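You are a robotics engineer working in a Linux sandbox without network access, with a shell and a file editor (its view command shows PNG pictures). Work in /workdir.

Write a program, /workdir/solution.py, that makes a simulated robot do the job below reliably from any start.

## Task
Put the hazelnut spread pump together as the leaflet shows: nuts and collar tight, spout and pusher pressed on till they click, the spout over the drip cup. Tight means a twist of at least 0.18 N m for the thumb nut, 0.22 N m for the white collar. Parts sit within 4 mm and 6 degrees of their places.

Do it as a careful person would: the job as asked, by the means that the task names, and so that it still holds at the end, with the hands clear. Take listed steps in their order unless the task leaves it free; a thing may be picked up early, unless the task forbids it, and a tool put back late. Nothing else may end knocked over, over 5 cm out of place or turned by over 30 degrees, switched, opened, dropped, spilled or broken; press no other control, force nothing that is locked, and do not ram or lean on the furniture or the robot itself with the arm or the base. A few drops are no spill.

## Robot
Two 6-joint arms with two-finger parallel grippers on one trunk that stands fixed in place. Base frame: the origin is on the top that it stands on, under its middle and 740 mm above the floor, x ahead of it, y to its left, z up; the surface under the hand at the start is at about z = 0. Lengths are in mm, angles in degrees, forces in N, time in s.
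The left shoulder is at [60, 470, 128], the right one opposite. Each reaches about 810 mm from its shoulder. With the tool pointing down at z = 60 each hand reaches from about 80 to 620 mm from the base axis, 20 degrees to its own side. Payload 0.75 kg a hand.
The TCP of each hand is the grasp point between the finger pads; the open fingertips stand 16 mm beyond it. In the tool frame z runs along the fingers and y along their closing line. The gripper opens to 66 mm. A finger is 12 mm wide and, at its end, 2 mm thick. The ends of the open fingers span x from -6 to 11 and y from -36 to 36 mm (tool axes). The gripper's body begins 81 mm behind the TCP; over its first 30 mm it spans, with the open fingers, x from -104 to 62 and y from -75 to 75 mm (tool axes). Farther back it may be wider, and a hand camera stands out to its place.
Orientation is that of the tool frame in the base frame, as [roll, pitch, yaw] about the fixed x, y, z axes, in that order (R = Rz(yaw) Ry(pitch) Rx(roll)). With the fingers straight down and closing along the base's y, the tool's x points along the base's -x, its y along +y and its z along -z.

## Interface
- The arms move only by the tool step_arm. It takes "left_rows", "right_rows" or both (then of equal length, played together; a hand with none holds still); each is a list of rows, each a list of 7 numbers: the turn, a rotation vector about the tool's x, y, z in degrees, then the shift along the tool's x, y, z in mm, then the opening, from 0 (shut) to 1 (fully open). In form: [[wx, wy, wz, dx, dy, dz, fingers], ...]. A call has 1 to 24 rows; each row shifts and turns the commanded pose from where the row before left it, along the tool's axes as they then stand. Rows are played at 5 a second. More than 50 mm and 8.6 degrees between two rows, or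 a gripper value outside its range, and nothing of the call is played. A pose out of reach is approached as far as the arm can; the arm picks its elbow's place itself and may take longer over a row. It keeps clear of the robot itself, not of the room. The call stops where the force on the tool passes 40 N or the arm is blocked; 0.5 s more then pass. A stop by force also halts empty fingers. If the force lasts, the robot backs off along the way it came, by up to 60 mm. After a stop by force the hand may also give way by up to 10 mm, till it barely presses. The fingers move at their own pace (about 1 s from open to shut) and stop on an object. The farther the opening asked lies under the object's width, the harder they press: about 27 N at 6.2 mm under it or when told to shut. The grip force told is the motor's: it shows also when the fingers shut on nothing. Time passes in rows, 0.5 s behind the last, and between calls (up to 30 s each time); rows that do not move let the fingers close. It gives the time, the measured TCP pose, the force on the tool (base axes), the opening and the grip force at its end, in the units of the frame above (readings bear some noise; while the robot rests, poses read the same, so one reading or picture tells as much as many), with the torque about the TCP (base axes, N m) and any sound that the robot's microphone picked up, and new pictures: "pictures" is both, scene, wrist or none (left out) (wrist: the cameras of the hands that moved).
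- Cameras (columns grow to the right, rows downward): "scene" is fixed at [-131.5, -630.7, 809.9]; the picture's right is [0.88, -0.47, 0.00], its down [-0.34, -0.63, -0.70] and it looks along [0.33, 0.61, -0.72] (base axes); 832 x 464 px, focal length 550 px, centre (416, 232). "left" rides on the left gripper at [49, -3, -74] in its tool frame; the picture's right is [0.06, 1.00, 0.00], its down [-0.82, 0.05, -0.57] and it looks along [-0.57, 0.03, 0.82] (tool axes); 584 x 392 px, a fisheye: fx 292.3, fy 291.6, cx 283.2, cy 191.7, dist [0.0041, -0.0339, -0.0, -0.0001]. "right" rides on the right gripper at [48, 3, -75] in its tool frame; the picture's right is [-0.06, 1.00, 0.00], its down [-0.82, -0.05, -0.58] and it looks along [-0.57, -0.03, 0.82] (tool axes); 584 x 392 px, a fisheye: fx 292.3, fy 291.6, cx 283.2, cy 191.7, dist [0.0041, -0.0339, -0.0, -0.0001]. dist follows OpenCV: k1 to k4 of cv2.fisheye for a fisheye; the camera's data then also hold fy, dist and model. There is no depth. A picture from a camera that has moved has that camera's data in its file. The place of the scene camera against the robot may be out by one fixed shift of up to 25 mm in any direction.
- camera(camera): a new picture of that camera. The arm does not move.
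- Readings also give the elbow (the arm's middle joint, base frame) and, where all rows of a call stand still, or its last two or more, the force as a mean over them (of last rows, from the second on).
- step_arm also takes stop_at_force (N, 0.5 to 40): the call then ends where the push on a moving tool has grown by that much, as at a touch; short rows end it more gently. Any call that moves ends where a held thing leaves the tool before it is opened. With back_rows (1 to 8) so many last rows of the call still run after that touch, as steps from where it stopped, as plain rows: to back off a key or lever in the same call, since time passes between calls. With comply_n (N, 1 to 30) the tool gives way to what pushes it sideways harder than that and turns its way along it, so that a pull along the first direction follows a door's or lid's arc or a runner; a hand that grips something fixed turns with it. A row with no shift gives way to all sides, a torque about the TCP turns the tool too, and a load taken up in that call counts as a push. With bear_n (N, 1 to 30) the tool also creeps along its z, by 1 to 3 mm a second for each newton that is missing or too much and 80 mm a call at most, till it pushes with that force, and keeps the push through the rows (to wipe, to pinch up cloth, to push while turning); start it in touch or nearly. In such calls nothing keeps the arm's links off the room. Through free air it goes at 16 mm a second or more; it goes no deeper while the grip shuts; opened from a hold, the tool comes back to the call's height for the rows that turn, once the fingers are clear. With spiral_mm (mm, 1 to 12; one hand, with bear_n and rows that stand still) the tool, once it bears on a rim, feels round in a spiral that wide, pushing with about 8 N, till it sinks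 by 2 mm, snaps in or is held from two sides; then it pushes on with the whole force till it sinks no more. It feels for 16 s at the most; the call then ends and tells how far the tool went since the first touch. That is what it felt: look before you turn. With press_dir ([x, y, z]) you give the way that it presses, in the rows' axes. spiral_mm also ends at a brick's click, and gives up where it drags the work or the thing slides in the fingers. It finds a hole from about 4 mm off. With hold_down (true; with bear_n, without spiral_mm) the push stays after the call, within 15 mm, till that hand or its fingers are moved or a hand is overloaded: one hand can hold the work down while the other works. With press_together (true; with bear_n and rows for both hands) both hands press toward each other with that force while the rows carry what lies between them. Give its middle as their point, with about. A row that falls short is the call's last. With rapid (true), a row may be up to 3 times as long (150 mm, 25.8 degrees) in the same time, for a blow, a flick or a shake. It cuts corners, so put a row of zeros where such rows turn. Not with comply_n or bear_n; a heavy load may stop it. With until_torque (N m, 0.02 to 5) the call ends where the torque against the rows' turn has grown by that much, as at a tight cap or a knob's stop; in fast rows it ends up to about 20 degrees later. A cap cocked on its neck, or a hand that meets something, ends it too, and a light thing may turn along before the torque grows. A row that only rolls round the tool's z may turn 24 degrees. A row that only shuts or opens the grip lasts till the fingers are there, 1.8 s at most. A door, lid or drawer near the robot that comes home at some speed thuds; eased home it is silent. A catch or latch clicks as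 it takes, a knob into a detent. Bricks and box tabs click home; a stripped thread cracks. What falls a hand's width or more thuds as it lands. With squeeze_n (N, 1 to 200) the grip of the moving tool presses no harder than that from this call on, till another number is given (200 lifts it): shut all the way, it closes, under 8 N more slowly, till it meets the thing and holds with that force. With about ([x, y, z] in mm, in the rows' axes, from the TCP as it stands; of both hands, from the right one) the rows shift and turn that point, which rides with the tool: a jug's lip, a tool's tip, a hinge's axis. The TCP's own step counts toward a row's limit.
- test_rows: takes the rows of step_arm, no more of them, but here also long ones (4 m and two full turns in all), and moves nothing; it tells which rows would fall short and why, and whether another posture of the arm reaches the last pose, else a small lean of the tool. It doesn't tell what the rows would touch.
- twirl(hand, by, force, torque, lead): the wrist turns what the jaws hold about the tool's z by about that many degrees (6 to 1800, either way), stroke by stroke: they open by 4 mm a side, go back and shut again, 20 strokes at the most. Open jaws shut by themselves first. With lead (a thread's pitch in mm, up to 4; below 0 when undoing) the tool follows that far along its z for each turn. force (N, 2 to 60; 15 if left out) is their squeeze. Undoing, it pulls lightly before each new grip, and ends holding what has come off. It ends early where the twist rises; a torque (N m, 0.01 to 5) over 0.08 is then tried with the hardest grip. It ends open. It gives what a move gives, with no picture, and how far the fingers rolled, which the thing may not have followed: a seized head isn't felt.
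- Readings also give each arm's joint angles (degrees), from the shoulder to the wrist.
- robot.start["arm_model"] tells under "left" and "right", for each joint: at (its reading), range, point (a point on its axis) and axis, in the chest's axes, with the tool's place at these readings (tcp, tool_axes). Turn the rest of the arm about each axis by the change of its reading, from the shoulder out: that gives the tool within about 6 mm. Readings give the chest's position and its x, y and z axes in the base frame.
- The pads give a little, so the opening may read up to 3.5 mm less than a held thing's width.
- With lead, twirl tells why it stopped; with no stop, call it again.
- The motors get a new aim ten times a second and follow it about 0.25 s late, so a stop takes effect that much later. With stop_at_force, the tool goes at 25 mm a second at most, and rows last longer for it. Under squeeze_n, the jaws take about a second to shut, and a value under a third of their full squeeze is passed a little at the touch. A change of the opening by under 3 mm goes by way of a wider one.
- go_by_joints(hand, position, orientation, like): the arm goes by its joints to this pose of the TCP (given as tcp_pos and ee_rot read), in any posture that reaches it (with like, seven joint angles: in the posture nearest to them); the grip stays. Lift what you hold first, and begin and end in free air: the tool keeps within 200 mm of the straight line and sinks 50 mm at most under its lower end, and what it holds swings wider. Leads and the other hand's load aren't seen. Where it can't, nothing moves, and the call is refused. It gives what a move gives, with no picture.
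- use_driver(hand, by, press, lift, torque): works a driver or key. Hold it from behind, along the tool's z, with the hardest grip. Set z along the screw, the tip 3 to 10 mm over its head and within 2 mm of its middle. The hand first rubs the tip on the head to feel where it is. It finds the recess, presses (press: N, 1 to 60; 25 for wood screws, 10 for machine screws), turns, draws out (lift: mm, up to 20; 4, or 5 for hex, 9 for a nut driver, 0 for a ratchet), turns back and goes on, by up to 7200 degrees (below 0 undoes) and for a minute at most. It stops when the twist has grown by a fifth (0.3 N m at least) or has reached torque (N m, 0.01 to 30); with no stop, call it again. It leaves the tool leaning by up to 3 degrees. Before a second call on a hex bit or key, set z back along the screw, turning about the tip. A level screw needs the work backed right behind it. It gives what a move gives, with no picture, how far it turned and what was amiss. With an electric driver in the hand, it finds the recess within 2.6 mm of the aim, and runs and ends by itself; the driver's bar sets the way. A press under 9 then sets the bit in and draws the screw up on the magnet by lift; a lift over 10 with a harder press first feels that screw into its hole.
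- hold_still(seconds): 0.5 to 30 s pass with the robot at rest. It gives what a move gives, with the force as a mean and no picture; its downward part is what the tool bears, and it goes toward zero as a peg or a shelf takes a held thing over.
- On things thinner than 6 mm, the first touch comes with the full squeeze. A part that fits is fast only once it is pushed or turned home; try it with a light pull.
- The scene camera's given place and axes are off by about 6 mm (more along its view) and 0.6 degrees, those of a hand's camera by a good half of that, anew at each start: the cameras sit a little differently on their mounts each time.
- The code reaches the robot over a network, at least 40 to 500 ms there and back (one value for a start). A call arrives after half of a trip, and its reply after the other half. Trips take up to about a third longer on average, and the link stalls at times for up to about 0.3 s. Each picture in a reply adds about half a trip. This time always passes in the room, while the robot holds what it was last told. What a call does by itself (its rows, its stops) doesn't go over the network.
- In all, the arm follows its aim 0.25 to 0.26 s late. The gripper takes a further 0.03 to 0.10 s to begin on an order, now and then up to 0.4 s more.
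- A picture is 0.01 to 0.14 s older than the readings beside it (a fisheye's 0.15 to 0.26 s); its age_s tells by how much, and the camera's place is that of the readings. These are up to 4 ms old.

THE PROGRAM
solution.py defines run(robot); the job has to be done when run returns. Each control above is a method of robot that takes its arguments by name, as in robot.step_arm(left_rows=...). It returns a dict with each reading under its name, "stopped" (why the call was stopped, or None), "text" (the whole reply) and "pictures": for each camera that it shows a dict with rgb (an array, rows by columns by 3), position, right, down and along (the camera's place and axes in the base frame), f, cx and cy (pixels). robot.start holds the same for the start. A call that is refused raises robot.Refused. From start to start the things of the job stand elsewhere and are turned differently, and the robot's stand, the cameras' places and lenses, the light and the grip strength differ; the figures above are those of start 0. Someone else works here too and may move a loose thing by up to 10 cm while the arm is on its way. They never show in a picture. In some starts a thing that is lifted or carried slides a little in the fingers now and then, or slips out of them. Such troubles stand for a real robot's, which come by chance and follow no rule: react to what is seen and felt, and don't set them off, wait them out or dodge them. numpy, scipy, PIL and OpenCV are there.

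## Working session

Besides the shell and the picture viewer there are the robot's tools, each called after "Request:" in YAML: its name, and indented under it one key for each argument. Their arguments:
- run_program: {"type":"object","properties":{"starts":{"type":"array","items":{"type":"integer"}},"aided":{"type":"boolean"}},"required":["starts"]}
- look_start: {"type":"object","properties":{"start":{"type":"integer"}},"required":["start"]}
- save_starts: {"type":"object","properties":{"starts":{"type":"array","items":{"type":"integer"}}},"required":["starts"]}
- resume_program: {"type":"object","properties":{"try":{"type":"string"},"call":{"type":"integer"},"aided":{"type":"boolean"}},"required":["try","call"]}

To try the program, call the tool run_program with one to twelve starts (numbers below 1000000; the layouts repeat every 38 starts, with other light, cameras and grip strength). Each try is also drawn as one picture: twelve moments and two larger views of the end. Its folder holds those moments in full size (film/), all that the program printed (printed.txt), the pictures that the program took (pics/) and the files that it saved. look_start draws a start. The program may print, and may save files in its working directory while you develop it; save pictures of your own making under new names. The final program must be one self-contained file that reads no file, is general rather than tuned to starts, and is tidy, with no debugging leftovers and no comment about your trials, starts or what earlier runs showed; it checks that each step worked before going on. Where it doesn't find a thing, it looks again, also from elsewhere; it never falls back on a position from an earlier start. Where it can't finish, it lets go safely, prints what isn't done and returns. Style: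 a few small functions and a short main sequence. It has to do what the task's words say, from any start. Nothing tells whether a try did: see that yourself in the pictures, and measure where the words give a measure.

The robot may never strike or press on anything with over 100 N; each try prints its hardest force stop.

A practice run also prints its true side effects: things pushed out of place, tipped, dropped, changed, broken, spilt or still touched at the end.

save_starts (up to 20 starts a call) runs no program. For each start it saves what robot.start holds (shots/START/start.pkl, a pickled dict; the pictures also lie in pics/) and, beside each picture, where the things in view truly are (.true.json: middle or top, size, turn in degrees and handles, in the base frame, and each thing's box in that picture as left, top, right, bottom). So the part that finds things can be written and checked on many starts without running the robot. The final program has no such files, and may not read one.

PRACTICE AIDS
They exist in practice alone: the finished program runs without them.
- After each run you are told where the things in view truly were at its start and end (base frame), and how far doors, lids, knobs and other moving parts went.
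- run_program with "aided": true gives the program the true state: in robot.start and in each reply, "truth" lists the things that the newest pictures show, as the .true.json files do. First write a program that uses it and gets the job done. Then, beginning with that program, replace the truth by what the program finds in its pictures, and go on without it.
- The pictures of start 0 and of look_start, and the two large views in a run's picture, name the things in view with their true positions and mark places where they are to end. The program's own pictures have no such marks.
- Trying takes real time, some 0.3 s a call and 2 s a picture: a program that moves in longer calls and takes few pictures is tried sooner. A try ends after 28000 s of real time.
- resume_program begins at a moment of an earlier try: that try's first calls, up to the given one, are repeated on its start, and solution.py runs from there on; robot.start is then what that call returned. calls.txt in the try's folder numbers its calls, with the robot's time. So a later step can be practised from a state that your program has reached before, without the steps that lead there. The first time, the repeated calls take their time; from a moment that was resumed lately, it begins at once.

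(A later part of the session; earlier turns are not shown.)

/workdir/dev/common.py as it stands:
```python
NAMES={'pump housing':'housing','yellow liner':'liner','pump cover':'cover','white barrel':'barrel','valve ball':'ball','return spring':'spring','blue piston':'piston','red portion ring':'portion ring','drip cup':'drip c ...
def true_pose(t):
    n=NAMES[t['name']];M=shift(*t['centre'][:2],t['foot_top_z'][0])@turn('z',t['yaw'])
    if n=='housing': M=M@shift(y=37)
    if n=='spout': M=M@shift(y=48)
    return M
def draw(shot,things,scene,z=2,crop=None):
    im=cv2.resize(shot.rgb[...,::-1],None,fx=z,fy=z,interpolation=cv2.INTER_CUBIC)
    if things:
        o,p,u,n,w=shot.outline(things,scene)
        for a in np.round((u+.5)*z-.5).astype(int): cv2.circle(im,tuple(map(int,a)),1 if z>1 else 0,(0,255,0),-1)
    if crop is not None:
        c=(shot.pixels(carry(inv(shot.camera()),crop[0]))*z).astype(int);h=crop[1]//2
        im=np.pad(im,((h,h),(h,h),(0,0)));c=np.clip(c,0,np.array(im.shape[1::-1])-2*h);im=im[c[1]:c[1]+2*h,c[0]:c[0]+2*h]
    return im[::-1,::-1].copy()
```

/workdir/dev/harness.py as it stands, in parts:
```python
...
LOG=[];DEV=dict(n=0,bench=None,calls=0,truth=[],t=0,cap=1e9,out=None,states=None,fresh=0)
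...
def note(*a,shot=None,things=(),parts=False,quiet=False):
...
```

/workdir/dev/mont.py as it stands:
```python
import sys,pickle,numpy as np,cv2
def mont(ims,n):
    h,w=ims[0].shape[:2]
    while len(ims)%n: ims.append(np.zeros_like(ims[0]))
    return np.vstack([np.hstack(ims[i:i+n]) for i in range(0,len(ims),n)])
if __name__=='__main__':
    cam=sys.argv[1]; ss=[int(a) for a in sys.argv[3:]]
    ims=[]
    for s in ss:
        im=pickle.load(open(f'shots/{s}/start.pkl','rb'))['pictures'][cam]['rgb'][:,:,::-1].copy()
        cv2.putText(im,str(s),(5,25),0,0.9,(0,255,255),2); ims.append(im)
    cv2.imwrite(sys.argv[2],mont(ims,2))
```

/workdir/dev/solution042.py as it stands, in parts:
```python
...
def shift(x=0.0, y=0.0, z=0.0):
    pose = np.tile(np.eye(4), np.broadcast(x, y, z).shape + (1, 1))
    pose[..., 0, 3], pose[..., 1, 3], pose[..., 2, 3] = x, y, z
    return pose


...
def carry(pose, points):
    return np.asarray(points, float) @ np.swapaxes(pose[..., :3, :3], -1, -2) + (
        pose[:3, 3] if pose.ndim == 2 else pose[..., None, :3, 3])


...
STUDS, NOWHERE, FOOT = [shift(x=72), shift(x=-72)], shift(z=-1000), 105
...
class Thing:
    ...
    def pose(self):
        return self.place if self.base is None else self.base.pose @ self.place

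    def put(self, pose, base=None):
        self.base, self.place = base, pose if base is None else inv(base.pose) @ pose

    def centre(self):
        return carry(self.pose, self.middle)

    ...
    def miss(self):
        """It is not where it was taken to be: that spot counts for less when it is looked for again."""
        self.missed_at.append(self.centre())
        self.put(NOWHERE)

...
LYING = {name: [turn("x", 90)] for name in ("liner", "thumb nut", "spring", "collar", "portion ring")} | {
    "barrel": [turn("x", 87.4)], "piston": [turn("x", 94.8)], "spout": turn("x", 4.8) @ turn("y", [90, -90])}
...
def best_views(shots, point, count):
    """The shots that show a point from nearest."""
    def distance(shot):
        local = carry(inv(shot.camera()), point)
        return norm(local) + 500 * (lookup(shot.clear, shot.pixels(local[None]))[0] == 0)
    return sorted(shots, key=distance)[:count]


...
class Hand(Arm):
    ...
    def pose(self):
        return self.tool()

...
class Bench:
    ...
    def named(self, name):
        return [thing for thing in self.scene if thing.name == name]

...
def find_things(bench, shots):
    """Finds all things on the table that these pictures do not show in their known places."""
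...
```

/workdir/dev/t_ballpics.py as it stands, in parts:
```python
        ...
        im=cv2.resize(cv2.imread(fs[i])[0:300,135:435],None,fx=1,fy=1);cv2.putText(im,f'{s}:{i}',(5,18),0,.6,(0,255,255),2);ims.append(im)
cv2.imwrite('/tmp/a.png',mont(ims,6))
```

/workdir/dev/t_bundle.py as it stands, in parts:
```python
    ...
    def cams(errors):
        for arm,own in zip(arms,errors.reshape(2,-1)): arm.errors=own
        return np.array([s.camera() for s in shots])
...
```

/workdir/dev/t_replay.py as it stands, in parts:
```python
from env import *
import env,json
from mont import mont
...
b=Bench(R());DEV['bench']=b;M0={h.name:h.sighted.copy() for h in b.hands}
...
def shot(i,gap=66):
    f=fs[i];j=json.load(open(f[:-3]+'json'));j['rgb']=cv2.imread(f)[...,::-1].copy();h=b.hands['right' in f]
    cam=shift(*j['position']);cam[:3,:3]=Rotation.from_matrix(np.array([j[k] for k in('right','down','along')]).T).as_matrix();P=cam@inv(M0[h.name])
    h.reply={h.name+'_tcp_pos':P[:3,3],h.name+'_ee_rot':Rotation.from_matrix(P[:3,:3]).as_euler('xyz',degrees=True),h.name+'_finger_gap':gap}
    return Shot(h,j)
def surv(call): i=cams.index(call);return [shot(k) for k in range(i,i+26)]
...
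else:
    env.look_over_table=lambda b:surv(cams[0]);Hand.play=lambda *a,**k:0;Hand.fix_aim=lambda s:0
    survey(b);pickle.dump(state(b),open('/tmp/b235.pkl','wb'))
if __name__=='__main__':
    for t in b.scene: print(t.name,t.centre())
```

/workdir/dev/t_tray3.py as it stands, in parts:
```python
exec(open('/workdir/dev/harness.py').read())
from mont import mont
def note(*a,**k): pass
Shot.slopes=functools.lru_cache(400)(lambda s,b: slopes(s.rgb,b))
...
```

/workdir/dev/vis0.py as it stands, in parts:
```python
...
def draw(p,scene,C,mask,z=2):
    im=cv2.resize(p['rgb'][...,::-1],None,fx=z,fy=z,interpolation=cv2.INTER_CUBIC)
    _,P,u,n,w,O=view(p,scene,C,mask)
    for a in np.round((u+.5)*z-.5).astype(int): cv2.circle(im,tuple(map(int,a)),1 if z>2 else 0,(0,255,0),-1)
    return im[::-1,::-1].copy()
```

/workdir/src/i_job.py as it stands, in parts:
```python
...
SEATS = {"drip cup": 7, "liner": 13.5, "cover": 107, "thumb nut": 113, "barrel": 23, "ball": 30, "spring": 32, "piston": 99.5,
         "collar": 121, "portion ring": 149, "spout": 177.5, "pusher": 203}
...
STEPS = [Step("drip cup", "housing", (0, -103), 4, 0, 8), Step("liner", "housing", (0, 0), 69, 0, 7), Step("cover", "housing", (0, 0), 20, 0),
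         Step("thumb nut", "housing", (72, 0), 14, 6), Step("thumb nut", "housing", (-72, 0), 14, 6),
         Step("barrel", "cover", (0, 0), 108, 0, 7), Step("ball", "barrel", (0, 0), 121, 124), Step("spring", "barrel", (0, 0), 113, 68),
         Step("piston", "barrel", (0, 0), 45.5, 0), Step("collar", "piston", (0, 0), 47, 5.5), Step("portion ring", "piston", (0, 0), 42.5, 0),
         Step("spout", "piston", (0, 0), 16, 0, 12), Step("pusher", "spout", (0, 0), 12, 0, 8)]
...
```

```bash
cd /workdir/dev; python3 - <<'E'
s=open('t_replay.py').read()
s=s.replace("from env import *\nimport env,json","exec(open('/workdir/dev/harness.py').read())\nimport json\ndef note(*a,**k): pass").replace("env.look_over_table","look_over_table")
open('t_replay.py','w').write(s)
E
OMP_NUM_THREADS=1 python3 t_replay.py
cat > t_flip.py <<'E'
exec(open('t_replay.py').read().replace("__main__","x"))
for st in STEPS[:11]:
    x=[x for x in b.named(st.name) if x.base is not b.housing][0];x.base=b.housing;x.place=x.seat=shift(*st.spot,SEATS[st.name])
sp=b.named('spout')[0];ims=[]
for call in (853,924,1028):
    S=surv(call);sp.put(NOWHERE);LOG.clear();find_things(b,S);print(call,sp.centre(),sp.pose[:3,2],sp.pose[:3,1])
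    for n,tilt,lk,m,p in LOG: print('  ',n,tilt[2,:3].round(1),round(lk,2),round(m,2),round(m*lk**.5,3),p[:3,3],p[:3,2],p[:3,1])
    for x in best_views(S,sp.centre(),6): ims.append(draw(x,[sp],b.scene,3,(sp.centre(),300)))
cv2.imwrite('/tmp/a.png',mont(ims,6))
E
OMP_NUM_THREADS=1 python3 t_flip.py
```

```text
stand [-15.2   0.  305.1]
housing [317.9 -26.8  63.5]
leaflet [674.9 277.5 132.8]
liner [504.8 383.9  46.5]
block [ 509.6 -269.4   14. ]
cover [357.1 219.3  11.5]
barrel [ 334.1 -188.1   61. ]
collar [527.7 -21.6  14. ]
drip cup [387.6 383.3   8.9]
pusher [ 183.9 -161.5   10.5]
portion ring [ 139.2 -270.4    7.9]
thumb nut [105.3 267.7   8. ]
thumb nut [531.4 227.9   8. ]
piston [ 243.7 -251.5   45.8]
spout [ 243.  -455.6   18.5]
spring [ 416.  -419.7   34.5]
ball [ 523.9 -361.3   35. ]
853 [ 354.8 -393.6    9.4] [ 0.8 -0.6  0. ] [0.6 0.8 0.1]
   spout [0. 0. 1.] 0.76 0.38 0.329 [ 380.1 -355.2   -0. ] [-0. -0.  1.] [0.6 0.8 0. ]
   spout [0. 0. 1.] 0.47 0.21 0.146 [ 378.7 -354.9   -0. ] [-0.  0.  1.] [-0.8  0.6 -0. ]
   spout [0. 0. 1.] 0.45 0.18 0.121 [ 379.9 -353.9    0. ] [-0.  0.  1.] [ 0.1 -1.   0. ]
   spout [0. 0. 1.] 0.44 0.17 0.114 [ 379.4 -354.3   -0. ] [-0.  0.  1.] [ 1.  -0.2  0. ]
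   spout [0. 0. 1.] 0.43 0.18 0.12 [ 379.2 -354.6    0. ] [-0.  0.  1.] [ 0.7 -0.7  0. ]
   spout [0. 0. 1.] 0.42 0.18 0.117 [ 379.4 -354.5    0. ] [-0.  0.  1.] [-0.6 -0.8  0. ]
   spout [-1.   0.1  0. ] 0.83 0.61 0.554 [ 370.  -345.9   13.4] [ 0.8 -0.6  0. ] [0.6 0.8 0.1]
   spout [-1.   0.1  0. ] 0.44 0.39 0.259 [ 338.  -441.1   13.4] [-0.8  0.6  0. ] [-0.6 -0.8  0.1]
   spout [-1.   0.1  0. ] 0.38 0.12 0.075 [ 393.3 -353.8   13.4] [-1.  -0.1 -0. ] [ 0.1 -1.   0.1]
   spout [1.  0.1 0. ] 0.78 0.47 0.416 [ 397.5 -369.9   13.4] [-0.8  0.6 -0. ] [0.6 0.8 0.1]
   spout [1.  0.1 0. ] 0.48 0.41 0.284 [ 310.5 -416.3   13.4] [ 0.8 -0.7  0. ] [-0.7 -0.8  0.1]
   spout [1.  0.1 0. ] 0.39 0.2 0.126 [ 386.5 -341.2   13.4] [-0.4 -0.9 -0. ] [-0.9  0.4  0.1]
   spout [1.  0.1 0. ] 0.37 0.15 0.089 [ 367.5 -349.5   13.4] [ 1.  -0.3  0. ] [-0.3 -1.   0.1]
   spout [1.  0.1 0. ] 0.36 0.12 0.074 [ 379.  -368.    13.4] [0.1 1.  0. ] [ 1.  -0.1  0.1]
   spout [1.  0.1 0. ] 0.35 0.27 0.16 [ 369.5 -346.1   13.4] [ 0.8 -0.6  0. ] [-0.6 -0.8  0.1]
924 [ 354.7 -393.4    9.4] [ 0.8 -0.6  0. ] [0.6 0.8 0.1]
   spout [0. 0. 1.] 0.73 0.37 0.319 [ 380.6 -354.4   -0. ] [-0. -0.  1.] [0.6 0.8 0. ]
   spout [0. 0. 1.] 0.46 0.21 0.144 [ 379.1 -354.3   -0. ] [-0.  0.  1.] [-0.8  0.6 -0. ]
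   spout [0. 0. 1.] 0.45 0.19 0.127 [ 379.2 -354.3    0. ] [-0.  0.  1.] [ 0.6 -0.8  0. ]
   spout [0. 0. 1.] 0.44 0.17 0.113 [ 378.7 -354.2   -0. ] [ 0. -0.  1.] [ 1.  -0.2 -0. ]
   spout [0. 0. 1.] 0.43 0.18 0.117 [ 379.6 -354.3    0. ] [-0.  0.  1.] [-0.2 -1.   0. ]
   spout [0. 0. 1.] 0.41 0.18 0.113 [ 379.3 -354.2   -0. ] [-0. -0.  1.] [-0.8 -0.6 -0. ]
   spout [-1.   0.1  0. ] 0.81 0.6 0.541 [ 369.8 -345.6   13.4] [ 0.8 -0.6  0. ] [0.6 0.8 0.1]
   spout [-1.   0.1  0. ] 0.42 0.37 0.244 [ 338.1 -440.7   13.4] [-0.8  0.6  0. ] [-0.6 -0.8  0.1]
   spout [-1.   0.1  0. ] 0.38 0.12 0.077 [ 392.3 -354.    13.4] [-1.  -0.1 -0. ] [ 0.1 -1.   0.1]
   spout [1.  0.1 0. ] 0.78 0.47 0.417 [ 397.6 -369.6   13.4] [-0.8  0.6 -0. ] [0.6 0.8 0.1]
   spout [1.  0.1 0. ] 0.47 0.38 0.264 [ 310.8 -415.    13.4] [ 0.7 -0.7  0. ] [-0.7 -0.7  0.1]
   spout [1.  0.1 0. ] 0.38 0.2 0.124 [ 384.9 -342.1   13.4] [-0.4 -0.9  0. ] [-0.9  0.4  0.1]
   spout [1.  0.1 0. ] 0.36 0.13 0.078 [ 368.2 -356.3   13.4] [ 1.  -0.1  0. ] [-0.1 -1.   0.1]
   spout [1.  0.1 0. ] 0.36 0.13 0.076 [ 378.  -366.9   13.4] [0.2 1.  0. ] [ 1.  -0.2  0.1]
1028 [ 32.8 107.3   9.5] [-1.   0.1  0. ] [0.1 1.  0.1]
   spout [0. 0. 1.] 0.58 0.35 0.271 [ 43.6 154.4  -0. ] [ 0. -0.  1.] [0.1 1.  0. ]
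   spout [0. 0. 1.] 0.41 0.16 0.099 [ 43.8 154.5  -0. ] [-0.  0.  1.] [-0.8  0.6 -0. ]
   spout [0. 0. 1.] 0.41 0.16 0.103 [ 44.  156.4  -0. ] [-0. -0.  1.] [-0.8 -0.6 -0. ]
   spout [0. 0. 1.] 0.4 0.18 0.113 [ 43.8 156.2  -0. ] [ 0. -0.  1.] [ 0.9 -0.4 -0. ]
   spout [0. 0. 1.] 0.39 0.16 0.102 [ 43.9 155.9  -0. ] [ 0. -0.  1.] [-0.4 -0.9 -0. ]
   spout [0. 0. 1.] 0.39 0.33 0.208 [30.3 42.6 -0. ] [ 0. -0.  1.] [-0.1 -1.  -0. ]
   spout [-1.   0.1  0. ] 0.64 0.34 0.276 [ 31.5 154.9  13.4] [ 1.  -0.2 -0. ] [0.2 1.  0.1]
   spout [-1.   0.1  0. ] 0.42 0.0 0.0 [45.6 33.4 13.4] [-1.   0.1  0. ] [-0.1 -1.   0.1]
   spout [-1.   0.1  0. ] 0.35 0.1 0.06 [ 46.2 122.4  13.4] [-0.2  1.   0. ] [-1.  -0.2  0.1]
   spout [-1.   0.1  0. ] 0.34 0.21 0.124 [ 57.1 150.8  13.4] [-1.   0.1  0. ] [-0.1 -1.   0.1]
   spout [-1.   0.1  0. ] 0.33 0.13 0.075 [ 48.9 145.   13.4] [-0.8  0.7  0. ] [-0.7 -0.8  0.1]
   spout [-1.   0.1  0. ] 0.32 0.15 0.084 [ 37.  146.   13.4] [0.5 0.9 0. ] [-0.9  0.5  0.1]
   spout [1.  0.1 0. ] 0.66 0.47 0.381 [ 57.  151.1  13.4] [-1.   0.1  0. ] [0.1 1.  0.1]
   spout [1.  0.1 0. ] 0.42 0.38 0.246 [11.8 43.4 13.4] [ 1. -0.  0.] [-0.  -1.   0.1]
   spout [1.  0.1 0. ] 0.34 0.13 0.074 [ 40.5 163.3  13.4] [-0.1 -1.   0. ] [-1.   0.1  0.1]
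   spout [1.  0.1 0. ] 0.33 0.18 0.101 [ 32.  155.2  13.4] [ 1.  -0.2  0. ] [-0.2 -1.   0.1]
   spout [1.  0.1 0. ] 0.33 0.12 0.069 [ 58.8 127.4  13.4] [ 0.1  1.  -0. ] [ 1.  -0.1  0.1]
   spout [1.  0.1 0. ] 0.33 0.13 0.075 [ 45.5 130.2  13.4] [0.7 0.7 0. ] [ 0.7 -0.7  0.1]
```

View /tmp/a.png

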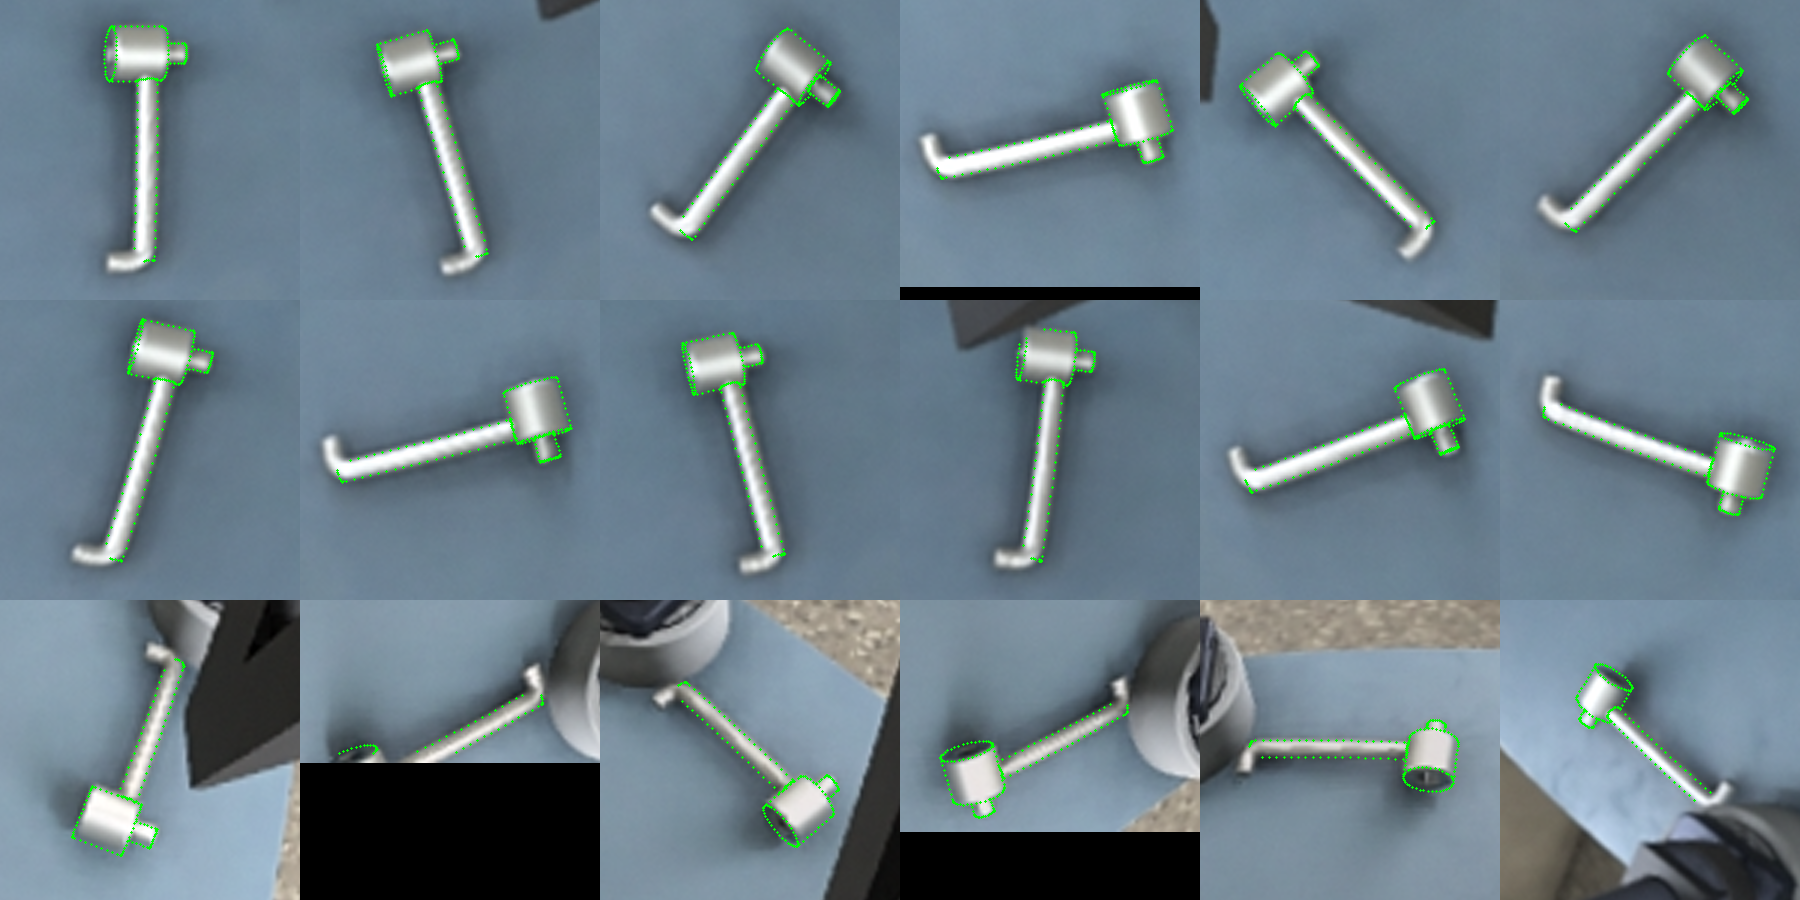

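```bash
cd /workdir/dev; cat > t_flip2.py <<'E'
exec(open('t_replay.py').read().replace("__main__","x"))
ims=[]
for i,c in enumerate(cams):
    if 975<c<1020 or 1078<c<1120:
        x=shot(i);P=x.arm.pose;print(c,x.arm.name,P[:3,3],'z',P[:3,2].round(2).tolist(),'x',P[:3,0].round(2).tolist())
        im=cv2.resize(x.rgb[:,90:490,::-1],None,fx=.75,fy=.75,interpolation=cv2.INTER_AREA);cv2.putText(im,f'{c}',(5,18),0,.6,(0,255,255),2);ims.append(im)
cv2.imwrite('/tmp/a.png',mont(ims,6))
E
OMP_NUM_THREADS=1 python3 t_flip2.py
```

```text
980 right [ 349.1 -401.    75.6] z [0.05, 0.01, -1.0] x [-0.64, -0.77, -0.04]
984 right [ 348.9 -400.6   20.2] z [0.01, 0.0, -1.0] x [-0.64, -0.77, -0.01]
987 right [ 346.4 -401.1   78.8] z [0.03, 0.01, -1.0] x [-0.64, -0.77, -0.03]
992 right [84.4 91.3 74.3] z [0.01, 0.06, -1.0] x [-0.18, -0.98, -0.06]
1010 left [ 66.2 145.2  76.1] z [0.65, -0.1, -0.75] x [0.74, -0.15, 0.66]
1014 left [ 67.2 148.1  19.2] z [0.67, -0.07, -0.74] x [0.72, -0.18, 0.67]
1017 left [ 68.2 151.3  77.8] z [0.66, -0.07, -0.75] x [0.73, -0.18, 0.66]
1079 right [ 266.2 -414.8  341.1] z [-0.01, -0.07, -1.0] x [-0.68, -0.73, 0.06]
1085 left [ 11.5 153.1  74.7] z [0.65, -0.06, -0.76] x [0.75, -0.12, 0.65]
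1089 left [ 11.9 154.7  19.5] z [0.67, -0.03, -0.74] x [0.73, -0.14, 0.67]
1092 left [ 12.4 157.   77.2] z [0.66, -0.03, -0.75] x [0.74, -0.14, 0.66]
1096 left [135.4 118.6  92.4] z [-0.72, -0.02, -0.69] x [0.69, -0.04, -0.72]
1112 left [329.4  78.9 276. ] z [0.03, -0.05, -1.0] x [-0.33, 0.94, -0.06]
1114 left [267.5  51.5 261.3] z [0.01, -0.03, -1.0] x [-0.32, 0.95, -0.03]
1118 left [124.1 123.1 104.4] z [0.1, -0.31, -0.94] x [-0.33, 0.89, -0.33]
```

View /tmp/a.png

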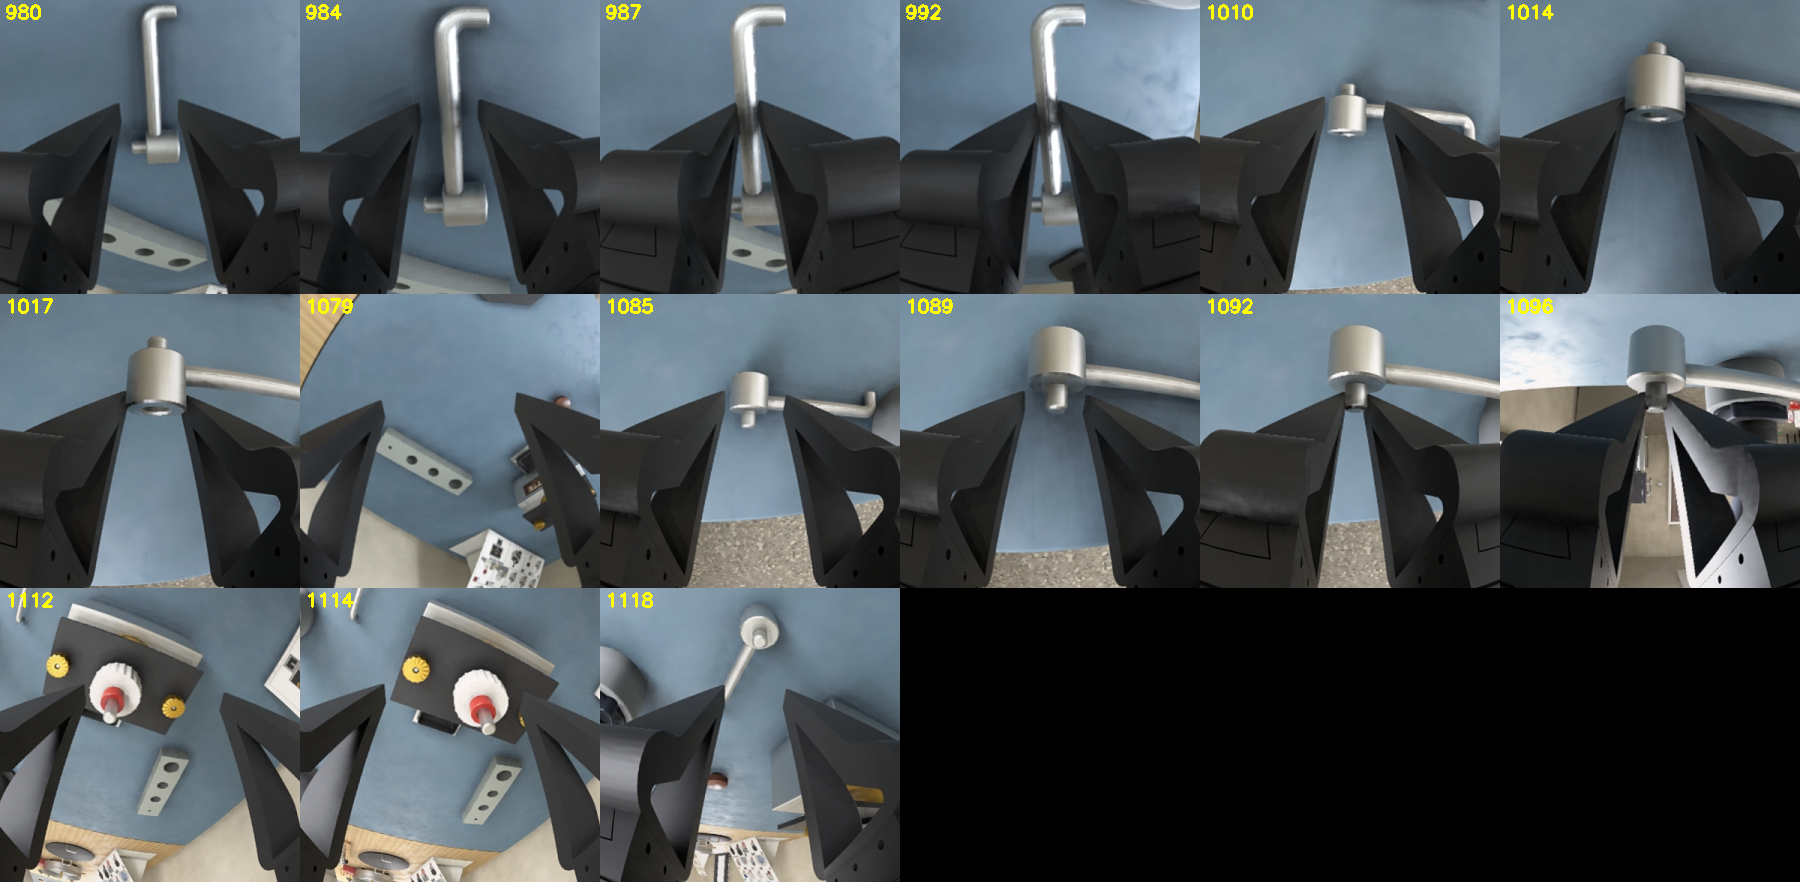

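```bash
cd /workdir/dev; cat > t_flip3.py <<'E'
exec(open('t_replay.py').read().replace("__main__","x"))
for st in STEPS[:11]:
    x=[x for x in b.named(st.name) if x.base is not b.housing][0];x.base=b.housing;x.place=x.seat=shift(*st.spot,SEATS[st.name])
sp=b.named('spout')[0];L=LYING.pop('spout')
sp.put(NOWHERE);find_things(b,surv(853));print('upright',sp.centre());i=cams.index(916);print('hand',shot(i).arm.pose[:3,3],sp.pose[:3,3]);sp.miss();LYING['spout']=L
LOG.clear();find_things(b,surv(924));print(sp.centre(),sp.pose[:3,2])
for n,tilt,lk,m,p in LOG: print('  ',n,tilt[2,:3].round(1),round(lk,2),round(m,2),round(m*lk**.5,3),carry(p,sp.middle),norm(carry(p,sp.middle)-sp.missed_at[0]),p[:3,2])
E
OMP_NUM_THREADS=1 python3 t_flip3.py; ls ../runs/034_start0; cat t_find.py | head -30; cat t_r2.py | head -30
```

```text
upright [ 352.3 -392.7   18.5]
hand [ 378.7 -354.4  102.9] [ 380.1 -355.2   -0. ]
[ 354.7 -393.4    9.4] [ 0.8 -0.6  0. ]
   spout [0. 0. 1.] 0.73 0.24 0.207 [ 352.4 -391.6   18.5] 1.098319709471266 [-0. -0.  1.]
   spout [0. 0. 1.] 0.46 0.21 0.144 [ 416.3 -382.5   18.5] 64.7933687194791 [-0.  0.  1.]
   spout [0. 0. 1.] 0.45 0.19 0.127 [ 350.2 -317.6   18.5] 75.10773618724792 [-0.  0.  1.]
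   spout [0. 0. 1.] 0.44 0.17 0.113 [ 333.3 -343.3   18.5] 52.93421874575447 [ 0. -0.  1.]
   spout [0. 0. 1.] 0.43 0.18 0.117 [ 386.6 -308.1   18.5] 91.31143278008791 [-0.  0.  1.]
   spout [0. 0. 1.] 0.41 0.18 0.113 [ 416.8 -326.4   18.5] 92.52963687719613 [-0. -0.  1.]
   spout [-1.   0.1  0. ] 0.81 0.39 0.352 [ 354.7 -393.4    9.4] 9.393235886161245 [ 0.8 -0.6  0. ]
   spout [-1.   0.1  0. ] 0.42 0.24 0.158 [ 353.6 -393.1    9.4] 9.15902689442446 [-0.8  0.6  0. ]
   spout [-1.   0.1  0. ] 0.38 0.12 0.077 [ 370.  -309.2    9.4] 85.88995004766605 [-1.  -0.1 -0. ]
   spout [1.  0.1 0. ] 0.78 0.31 0.271 [ 353.4 -393.2    9.5] 9.057483980748804 [-0.8  0.6 -0. ]
   spout [1.  0.1 0. ] 0.47 0.25 0.171 [ 355.5 -392.5    9.5] 9.545022090895017 [ 0.7 -0.7  0. ]
   spout [1.  0.1 0. ] 0.38 0.2 0.124 [ 419.2 -378.6    9.5] 68.98454627762952 [-0.4 -0.9  0. ]
   spout [1.  0.1 0. ] 0.36 0.13 0.078 [ 389.4 -310.9    9.5] 90.27338230366765 [ 1.  -0.1  0. ]
   spout [1.  0.1 0. ] 0.36 0.13 0.076 [ 335.  -341.3    9.5] 55.03830429068097 [0.2 1.  0. ]
calls.txt
dropped.pkl
film.png
found.pkl
log.txt
n001.jpg
n002.jpg
n003.jpg
n004.jpg
n005.jpg
n006.jpg
n007.jpg
n008.jpg
n009.jpg
n010.jpg
n011.jpg
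n012.jpg
n013.jpg
n014.jpg
n015.jpg
n016.jpg
n017.jpg
n018.jpg
n019.jpg
n020.jpg
n021.jpg
n022.jpg
n023.jpg
n024.jpg
n025.jpg
n026.jpg
n027.jpg
n028.jpg
n029.jpg
n030.jpg
n031.jpg
n032.jpg
n033.jpg
n034.jpg
n035.jpg
n036.jpg
n037.jpg
n038.jpg
n039.jpg
n040.jpg
n041.jpg
n042.jpg
n043.jpg
n044.jpg
n045.jpg
n046.jpg
n047.jpg
n048.jpg
printed.txt
solution.py
states.pkl
survey.pkl
from env import *
import env
ORDER=['housing','leaflet','liner','block','cover','barrel','collar','drip cup','pusher','portion ring','thumb nut','thumb nut','piston','spout','spring']
for s in map(int,sys.argv[1:]) if sys.argv[1:] else SURVEYS:
    arms,S=surveyed(s);t0=time.time();plan=Plan(S);t1=time.time();table=plan.table();scene=[Thing('stand',np.eye(4))]+[Thing(n,NOWHERE) for n in ORDER];out=[]
    for t in scene[1:]:
        env.LOG=L=[];n=t.name;t2=time.time();m=find(t,plan,scene,table)
        if t.pose[2,3]<-500: out.append(f'{n[:4]} NONE');continue
        T=[x for x in truths(s) if NAMES[x['name']]==n]
        def err(p): return min(norm((carry(p,t.middle)-x['centre'])[:2]) for x in T)
        bad=[(l*1,e) for _,tl,l,e,p in L if err(p)>15];good=[(l,e) for _,tl,l,e,p in L if np.allclose(p,t.pose)][0];b=max(bad+[(0,0)],key=lambda b:b[0]**.5*b[1])
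        yaw=(np.degrees(np.arctan2(t.pose[1,0],t.pose[0,0]))-T[0]['yaw']+180)%360-180
        out.append(f"{n[:4]} {err(t.pose):.0f}{'' if t.round else f'/{yaw:.0f}'} {good[0]:.2f},{good[1]:.2f}"+(f" ({b[0]:.2f},{b[1]:.2f})" if b[0]**.5*b[1]>.5*m else '')+(' WRONG' if err(t.pose)>15 else '')+(f' {time.time()-t2:.0f}s' if len(sys.argv)==2 else ''))
    print(s,carry(table.place,[(*table.size,0),(*-np.array(table.size),0)])[:,:2].round().tolist(),round(t1-t0),round(time.time()-t1),' | '.join(out),flush=True)
exec(open('/workdir/dev/harness.py').read())
def note(*a,**k): pass
class R:
    def test_rows(s,**k): return dict(text='ok')
for s,f,n in (('036_start166','step8','piston'),('036_start167','step10','portion ring'),('034_start14','found','piston'),('034_start16','found','piston')):
    b=revive(pickle.load(open(f'/workdir/runs/{s}/{f}.pkl','rb')),R());part=b.named(n)[0]
    if f!='found':
        c={'piston':(468,-38),'portion ring':(360,-5)}[n]
        print([l for l in open(f'/workdir/runs/{s}/log.txt') if 'found '+n in l][-1].strip(),b.housing.pose[:2,3],b.named('block')[0].pose[:2,3])
        o=np.array(re.search(r'\[([-0-9. ]+)\] -?[0-9.]+ \|',[l for l in open(f'/workdir/runs/{s}/log.txt') if 'found '+n in l][-1]).group(1).split(),float);e=np.array(re.search(r'true \[(.*)\]',[l for l in open(f'/workdir/runs/{s}/log.txt') if 'found '+n in l][-1]).group(1).split(),float)
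        c=c+e[:2];d=c-o[:2];part.put(shift(*c)@turn('z',np.degrees(np.arctan2(d[1],d[0]))+90)@part.resting(LYING[n][0]))
    print(n,part.centre(),part.pose[:3,2],[(t.name,round(t.distance(carry(part.pose,part.hull)).min())) for t in b.scene if t is not part and t.distance(carry(part.pose,part.hull)).min()<70])
    r=b.choose_relaying(part);print('  relay',r.cost)
```

```bash
cd /workdir; ls; wc -l src/*.py; diff -r src dev/src042; grep -n "0.33" src/d_finding.py; grep -n "def take" -A60 src/h_handling.py
```

```text
dev
pics
runs
shots
solution.py
src
start0
  147 src/a_geometry.py
  185 src/b_things.py
  206 src/c_camera.py
  197 src/d_finding.py
  192 src/e_hand.py
  191 src/f_planning.py
  173 src/g_looking.py
  207 src/h_handling.py
  147 src/i_job.py
 1645 total
diff -r src/i_job.py dev/src042/i_job.py
8c8
< CLICKING, ATTEMPTS = ("spout", "pusher"), 10
---
> CLICKING, ATTEMPTS = ("spout", "pusher"), 6
11c11
<          Step("barrel", "cover", (0, 0), 108, 0, 7), Step("ball", "barrel", (0, 0), 121, 124), Step("spring", "barrel", (0, 0), 113, 68),
---
>          Step("barrel", "cover", (0, 0), 108, 0, 7), Step("ball", "barrel", (0, 0), 116, 119), Step("spring", "barrel", (0, 0), 113, 68),
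194:        if best[0] > 0.33 and tilt[2, 2] == 1:
6:def take(bench, hand, part, grip):
7-    """Grips a part where it is and lifts it."""
8-    hand.opening = min(GRIPS[part.name].width + APPROACH_GAP, WIDEST)
9-    bench.go_to(hand, raised(part.pose @ grip, 40))
10-    if hand.pose[2, 0] < -0.45:  # leaning so far, the camera would look over the part
11-        hand.settle(raised(part.pose @ grip, 30), near=4)
12-    shot = check_on_table(bench, hand, part)
13-    part.gripped_as.append(part.pose @ grip)
14-    hand.settle(part.pose @ grip, near=0.8)
15-    check_on_table(bench, hand, part, [shot])
16-    hand.settle(part.pose @ grip, near=2)
17-    hand.grip(0)
18-    aside = (inv(grip) @ inv(part.pose) @ hand.pose)[1, 3]
19-    out = (carry(part.pose, part.hull) - hand.shoulder) * (1, 1, 0)
20-    clear = shift(*unit(out.mean(0)) * max(FOOT + 14 - norm(out, axis=1).min(), 0))
21-    hand.load, hand.taken_from = part, (clear @ part.pose, part.base)
22-    part.put(shift(*hand.pose[:3, 1] * aside) @ part.pose, hand)
23-    if norm(clear[:3, 3]) > 10:  # it reaches under the arm's own foot
24-        hand.start_anew()
25-        hand.play(hand.solve(blend(raised(hand.pose, 3), raised(clear @ hand.pose, 5), np.linspace(0, 1, 8)))[0])
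26-    hand.lift(55)
27-    check_load(bench, hand)
28-
29-
30-def bring(bench, hand, pose):
31-    """Takes the load to a pose in free air and looks how it sits now; gives the picture."""
32-    bench.go_to(hand, pose @ inv(hand.load.place))
33-    return check_load(bench, hand)
34-
35-
36-def tips_of(part):
37-    """The points of a held part that have to hit their mark, in the tool's frame."""
38-    return (part.place @ np.array(STUDS if part.name == "cover" else [np.eye(4)]))[:, :3, 3]
39-
40-
41-def feel_round(hand, radius, off=(0, 0, 0)):
42-    """Rubs the load round from the wrist, in a spiral out and in again, and turns it to and fro a little."""
43-    centre, tip, poses = hand.meant(), tips_of(hand.load).mean(0), []
44-    for share in np.linspace(0, 1, 33)[1:]:
45-        turned = about(shift(*carry(centre, tip)), turn("z", 1.5 * np.sin(16 * np.pi * share))) @ centre
46-        poses.append(swung(turned, WRIST_POINT, tip, off + radius * np.sin(np.pi * share) * turn("z", 1000 * share)[:3, 0]))
47-    hand.play(hand.solve(np.array(poses))[0], still=3)
48-
49-
50-def descend(hand, target, entry, end):
51-    """Lowers the load till it bears on something or is past its end; gives its height over the target."""
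52-    part, heights, clicks = hand.load, [np.inf], hand.clicks
53-    tool, tip = target @ inv(part.place), tips_of(part).mean(0)
54-    while (height := part.pose[2, 3] - target[2, 3]) > end - 2.5 and hand.clicks == clicks:
55-        note("    lower", height, "push", hand.push(), (carry(hand.pose, tips_of(part)) - carry(tool, tips_of(part)))[:, :2].ravel(), as_steps(inv(tool) @ hand.pose)[:3], hand.joints() - hand.goal - hand.bias, things=[part])  # dev
56-        if not hand.holds():
57-            raise Trouble(f"the {part.name} has left the fingers")
58-        if hand.push() > (3 if height > heights[-1] - 1.2 else 6) or sum(h < height + 2 for h in heights) > 7:
59-            break
60-        heights.append(height)
61-        drop = 2.5 if height > entry - 5 or hand.push() > 1.5 else np.clip((height - end) / 2, 2.5, 12)
62-        hand.nudge(tool, tip, drop, 0.5 * (height > entry + 2))
63-    return height
64-
65-
66-def lower(bench, hand, target, entry, end, short):
```

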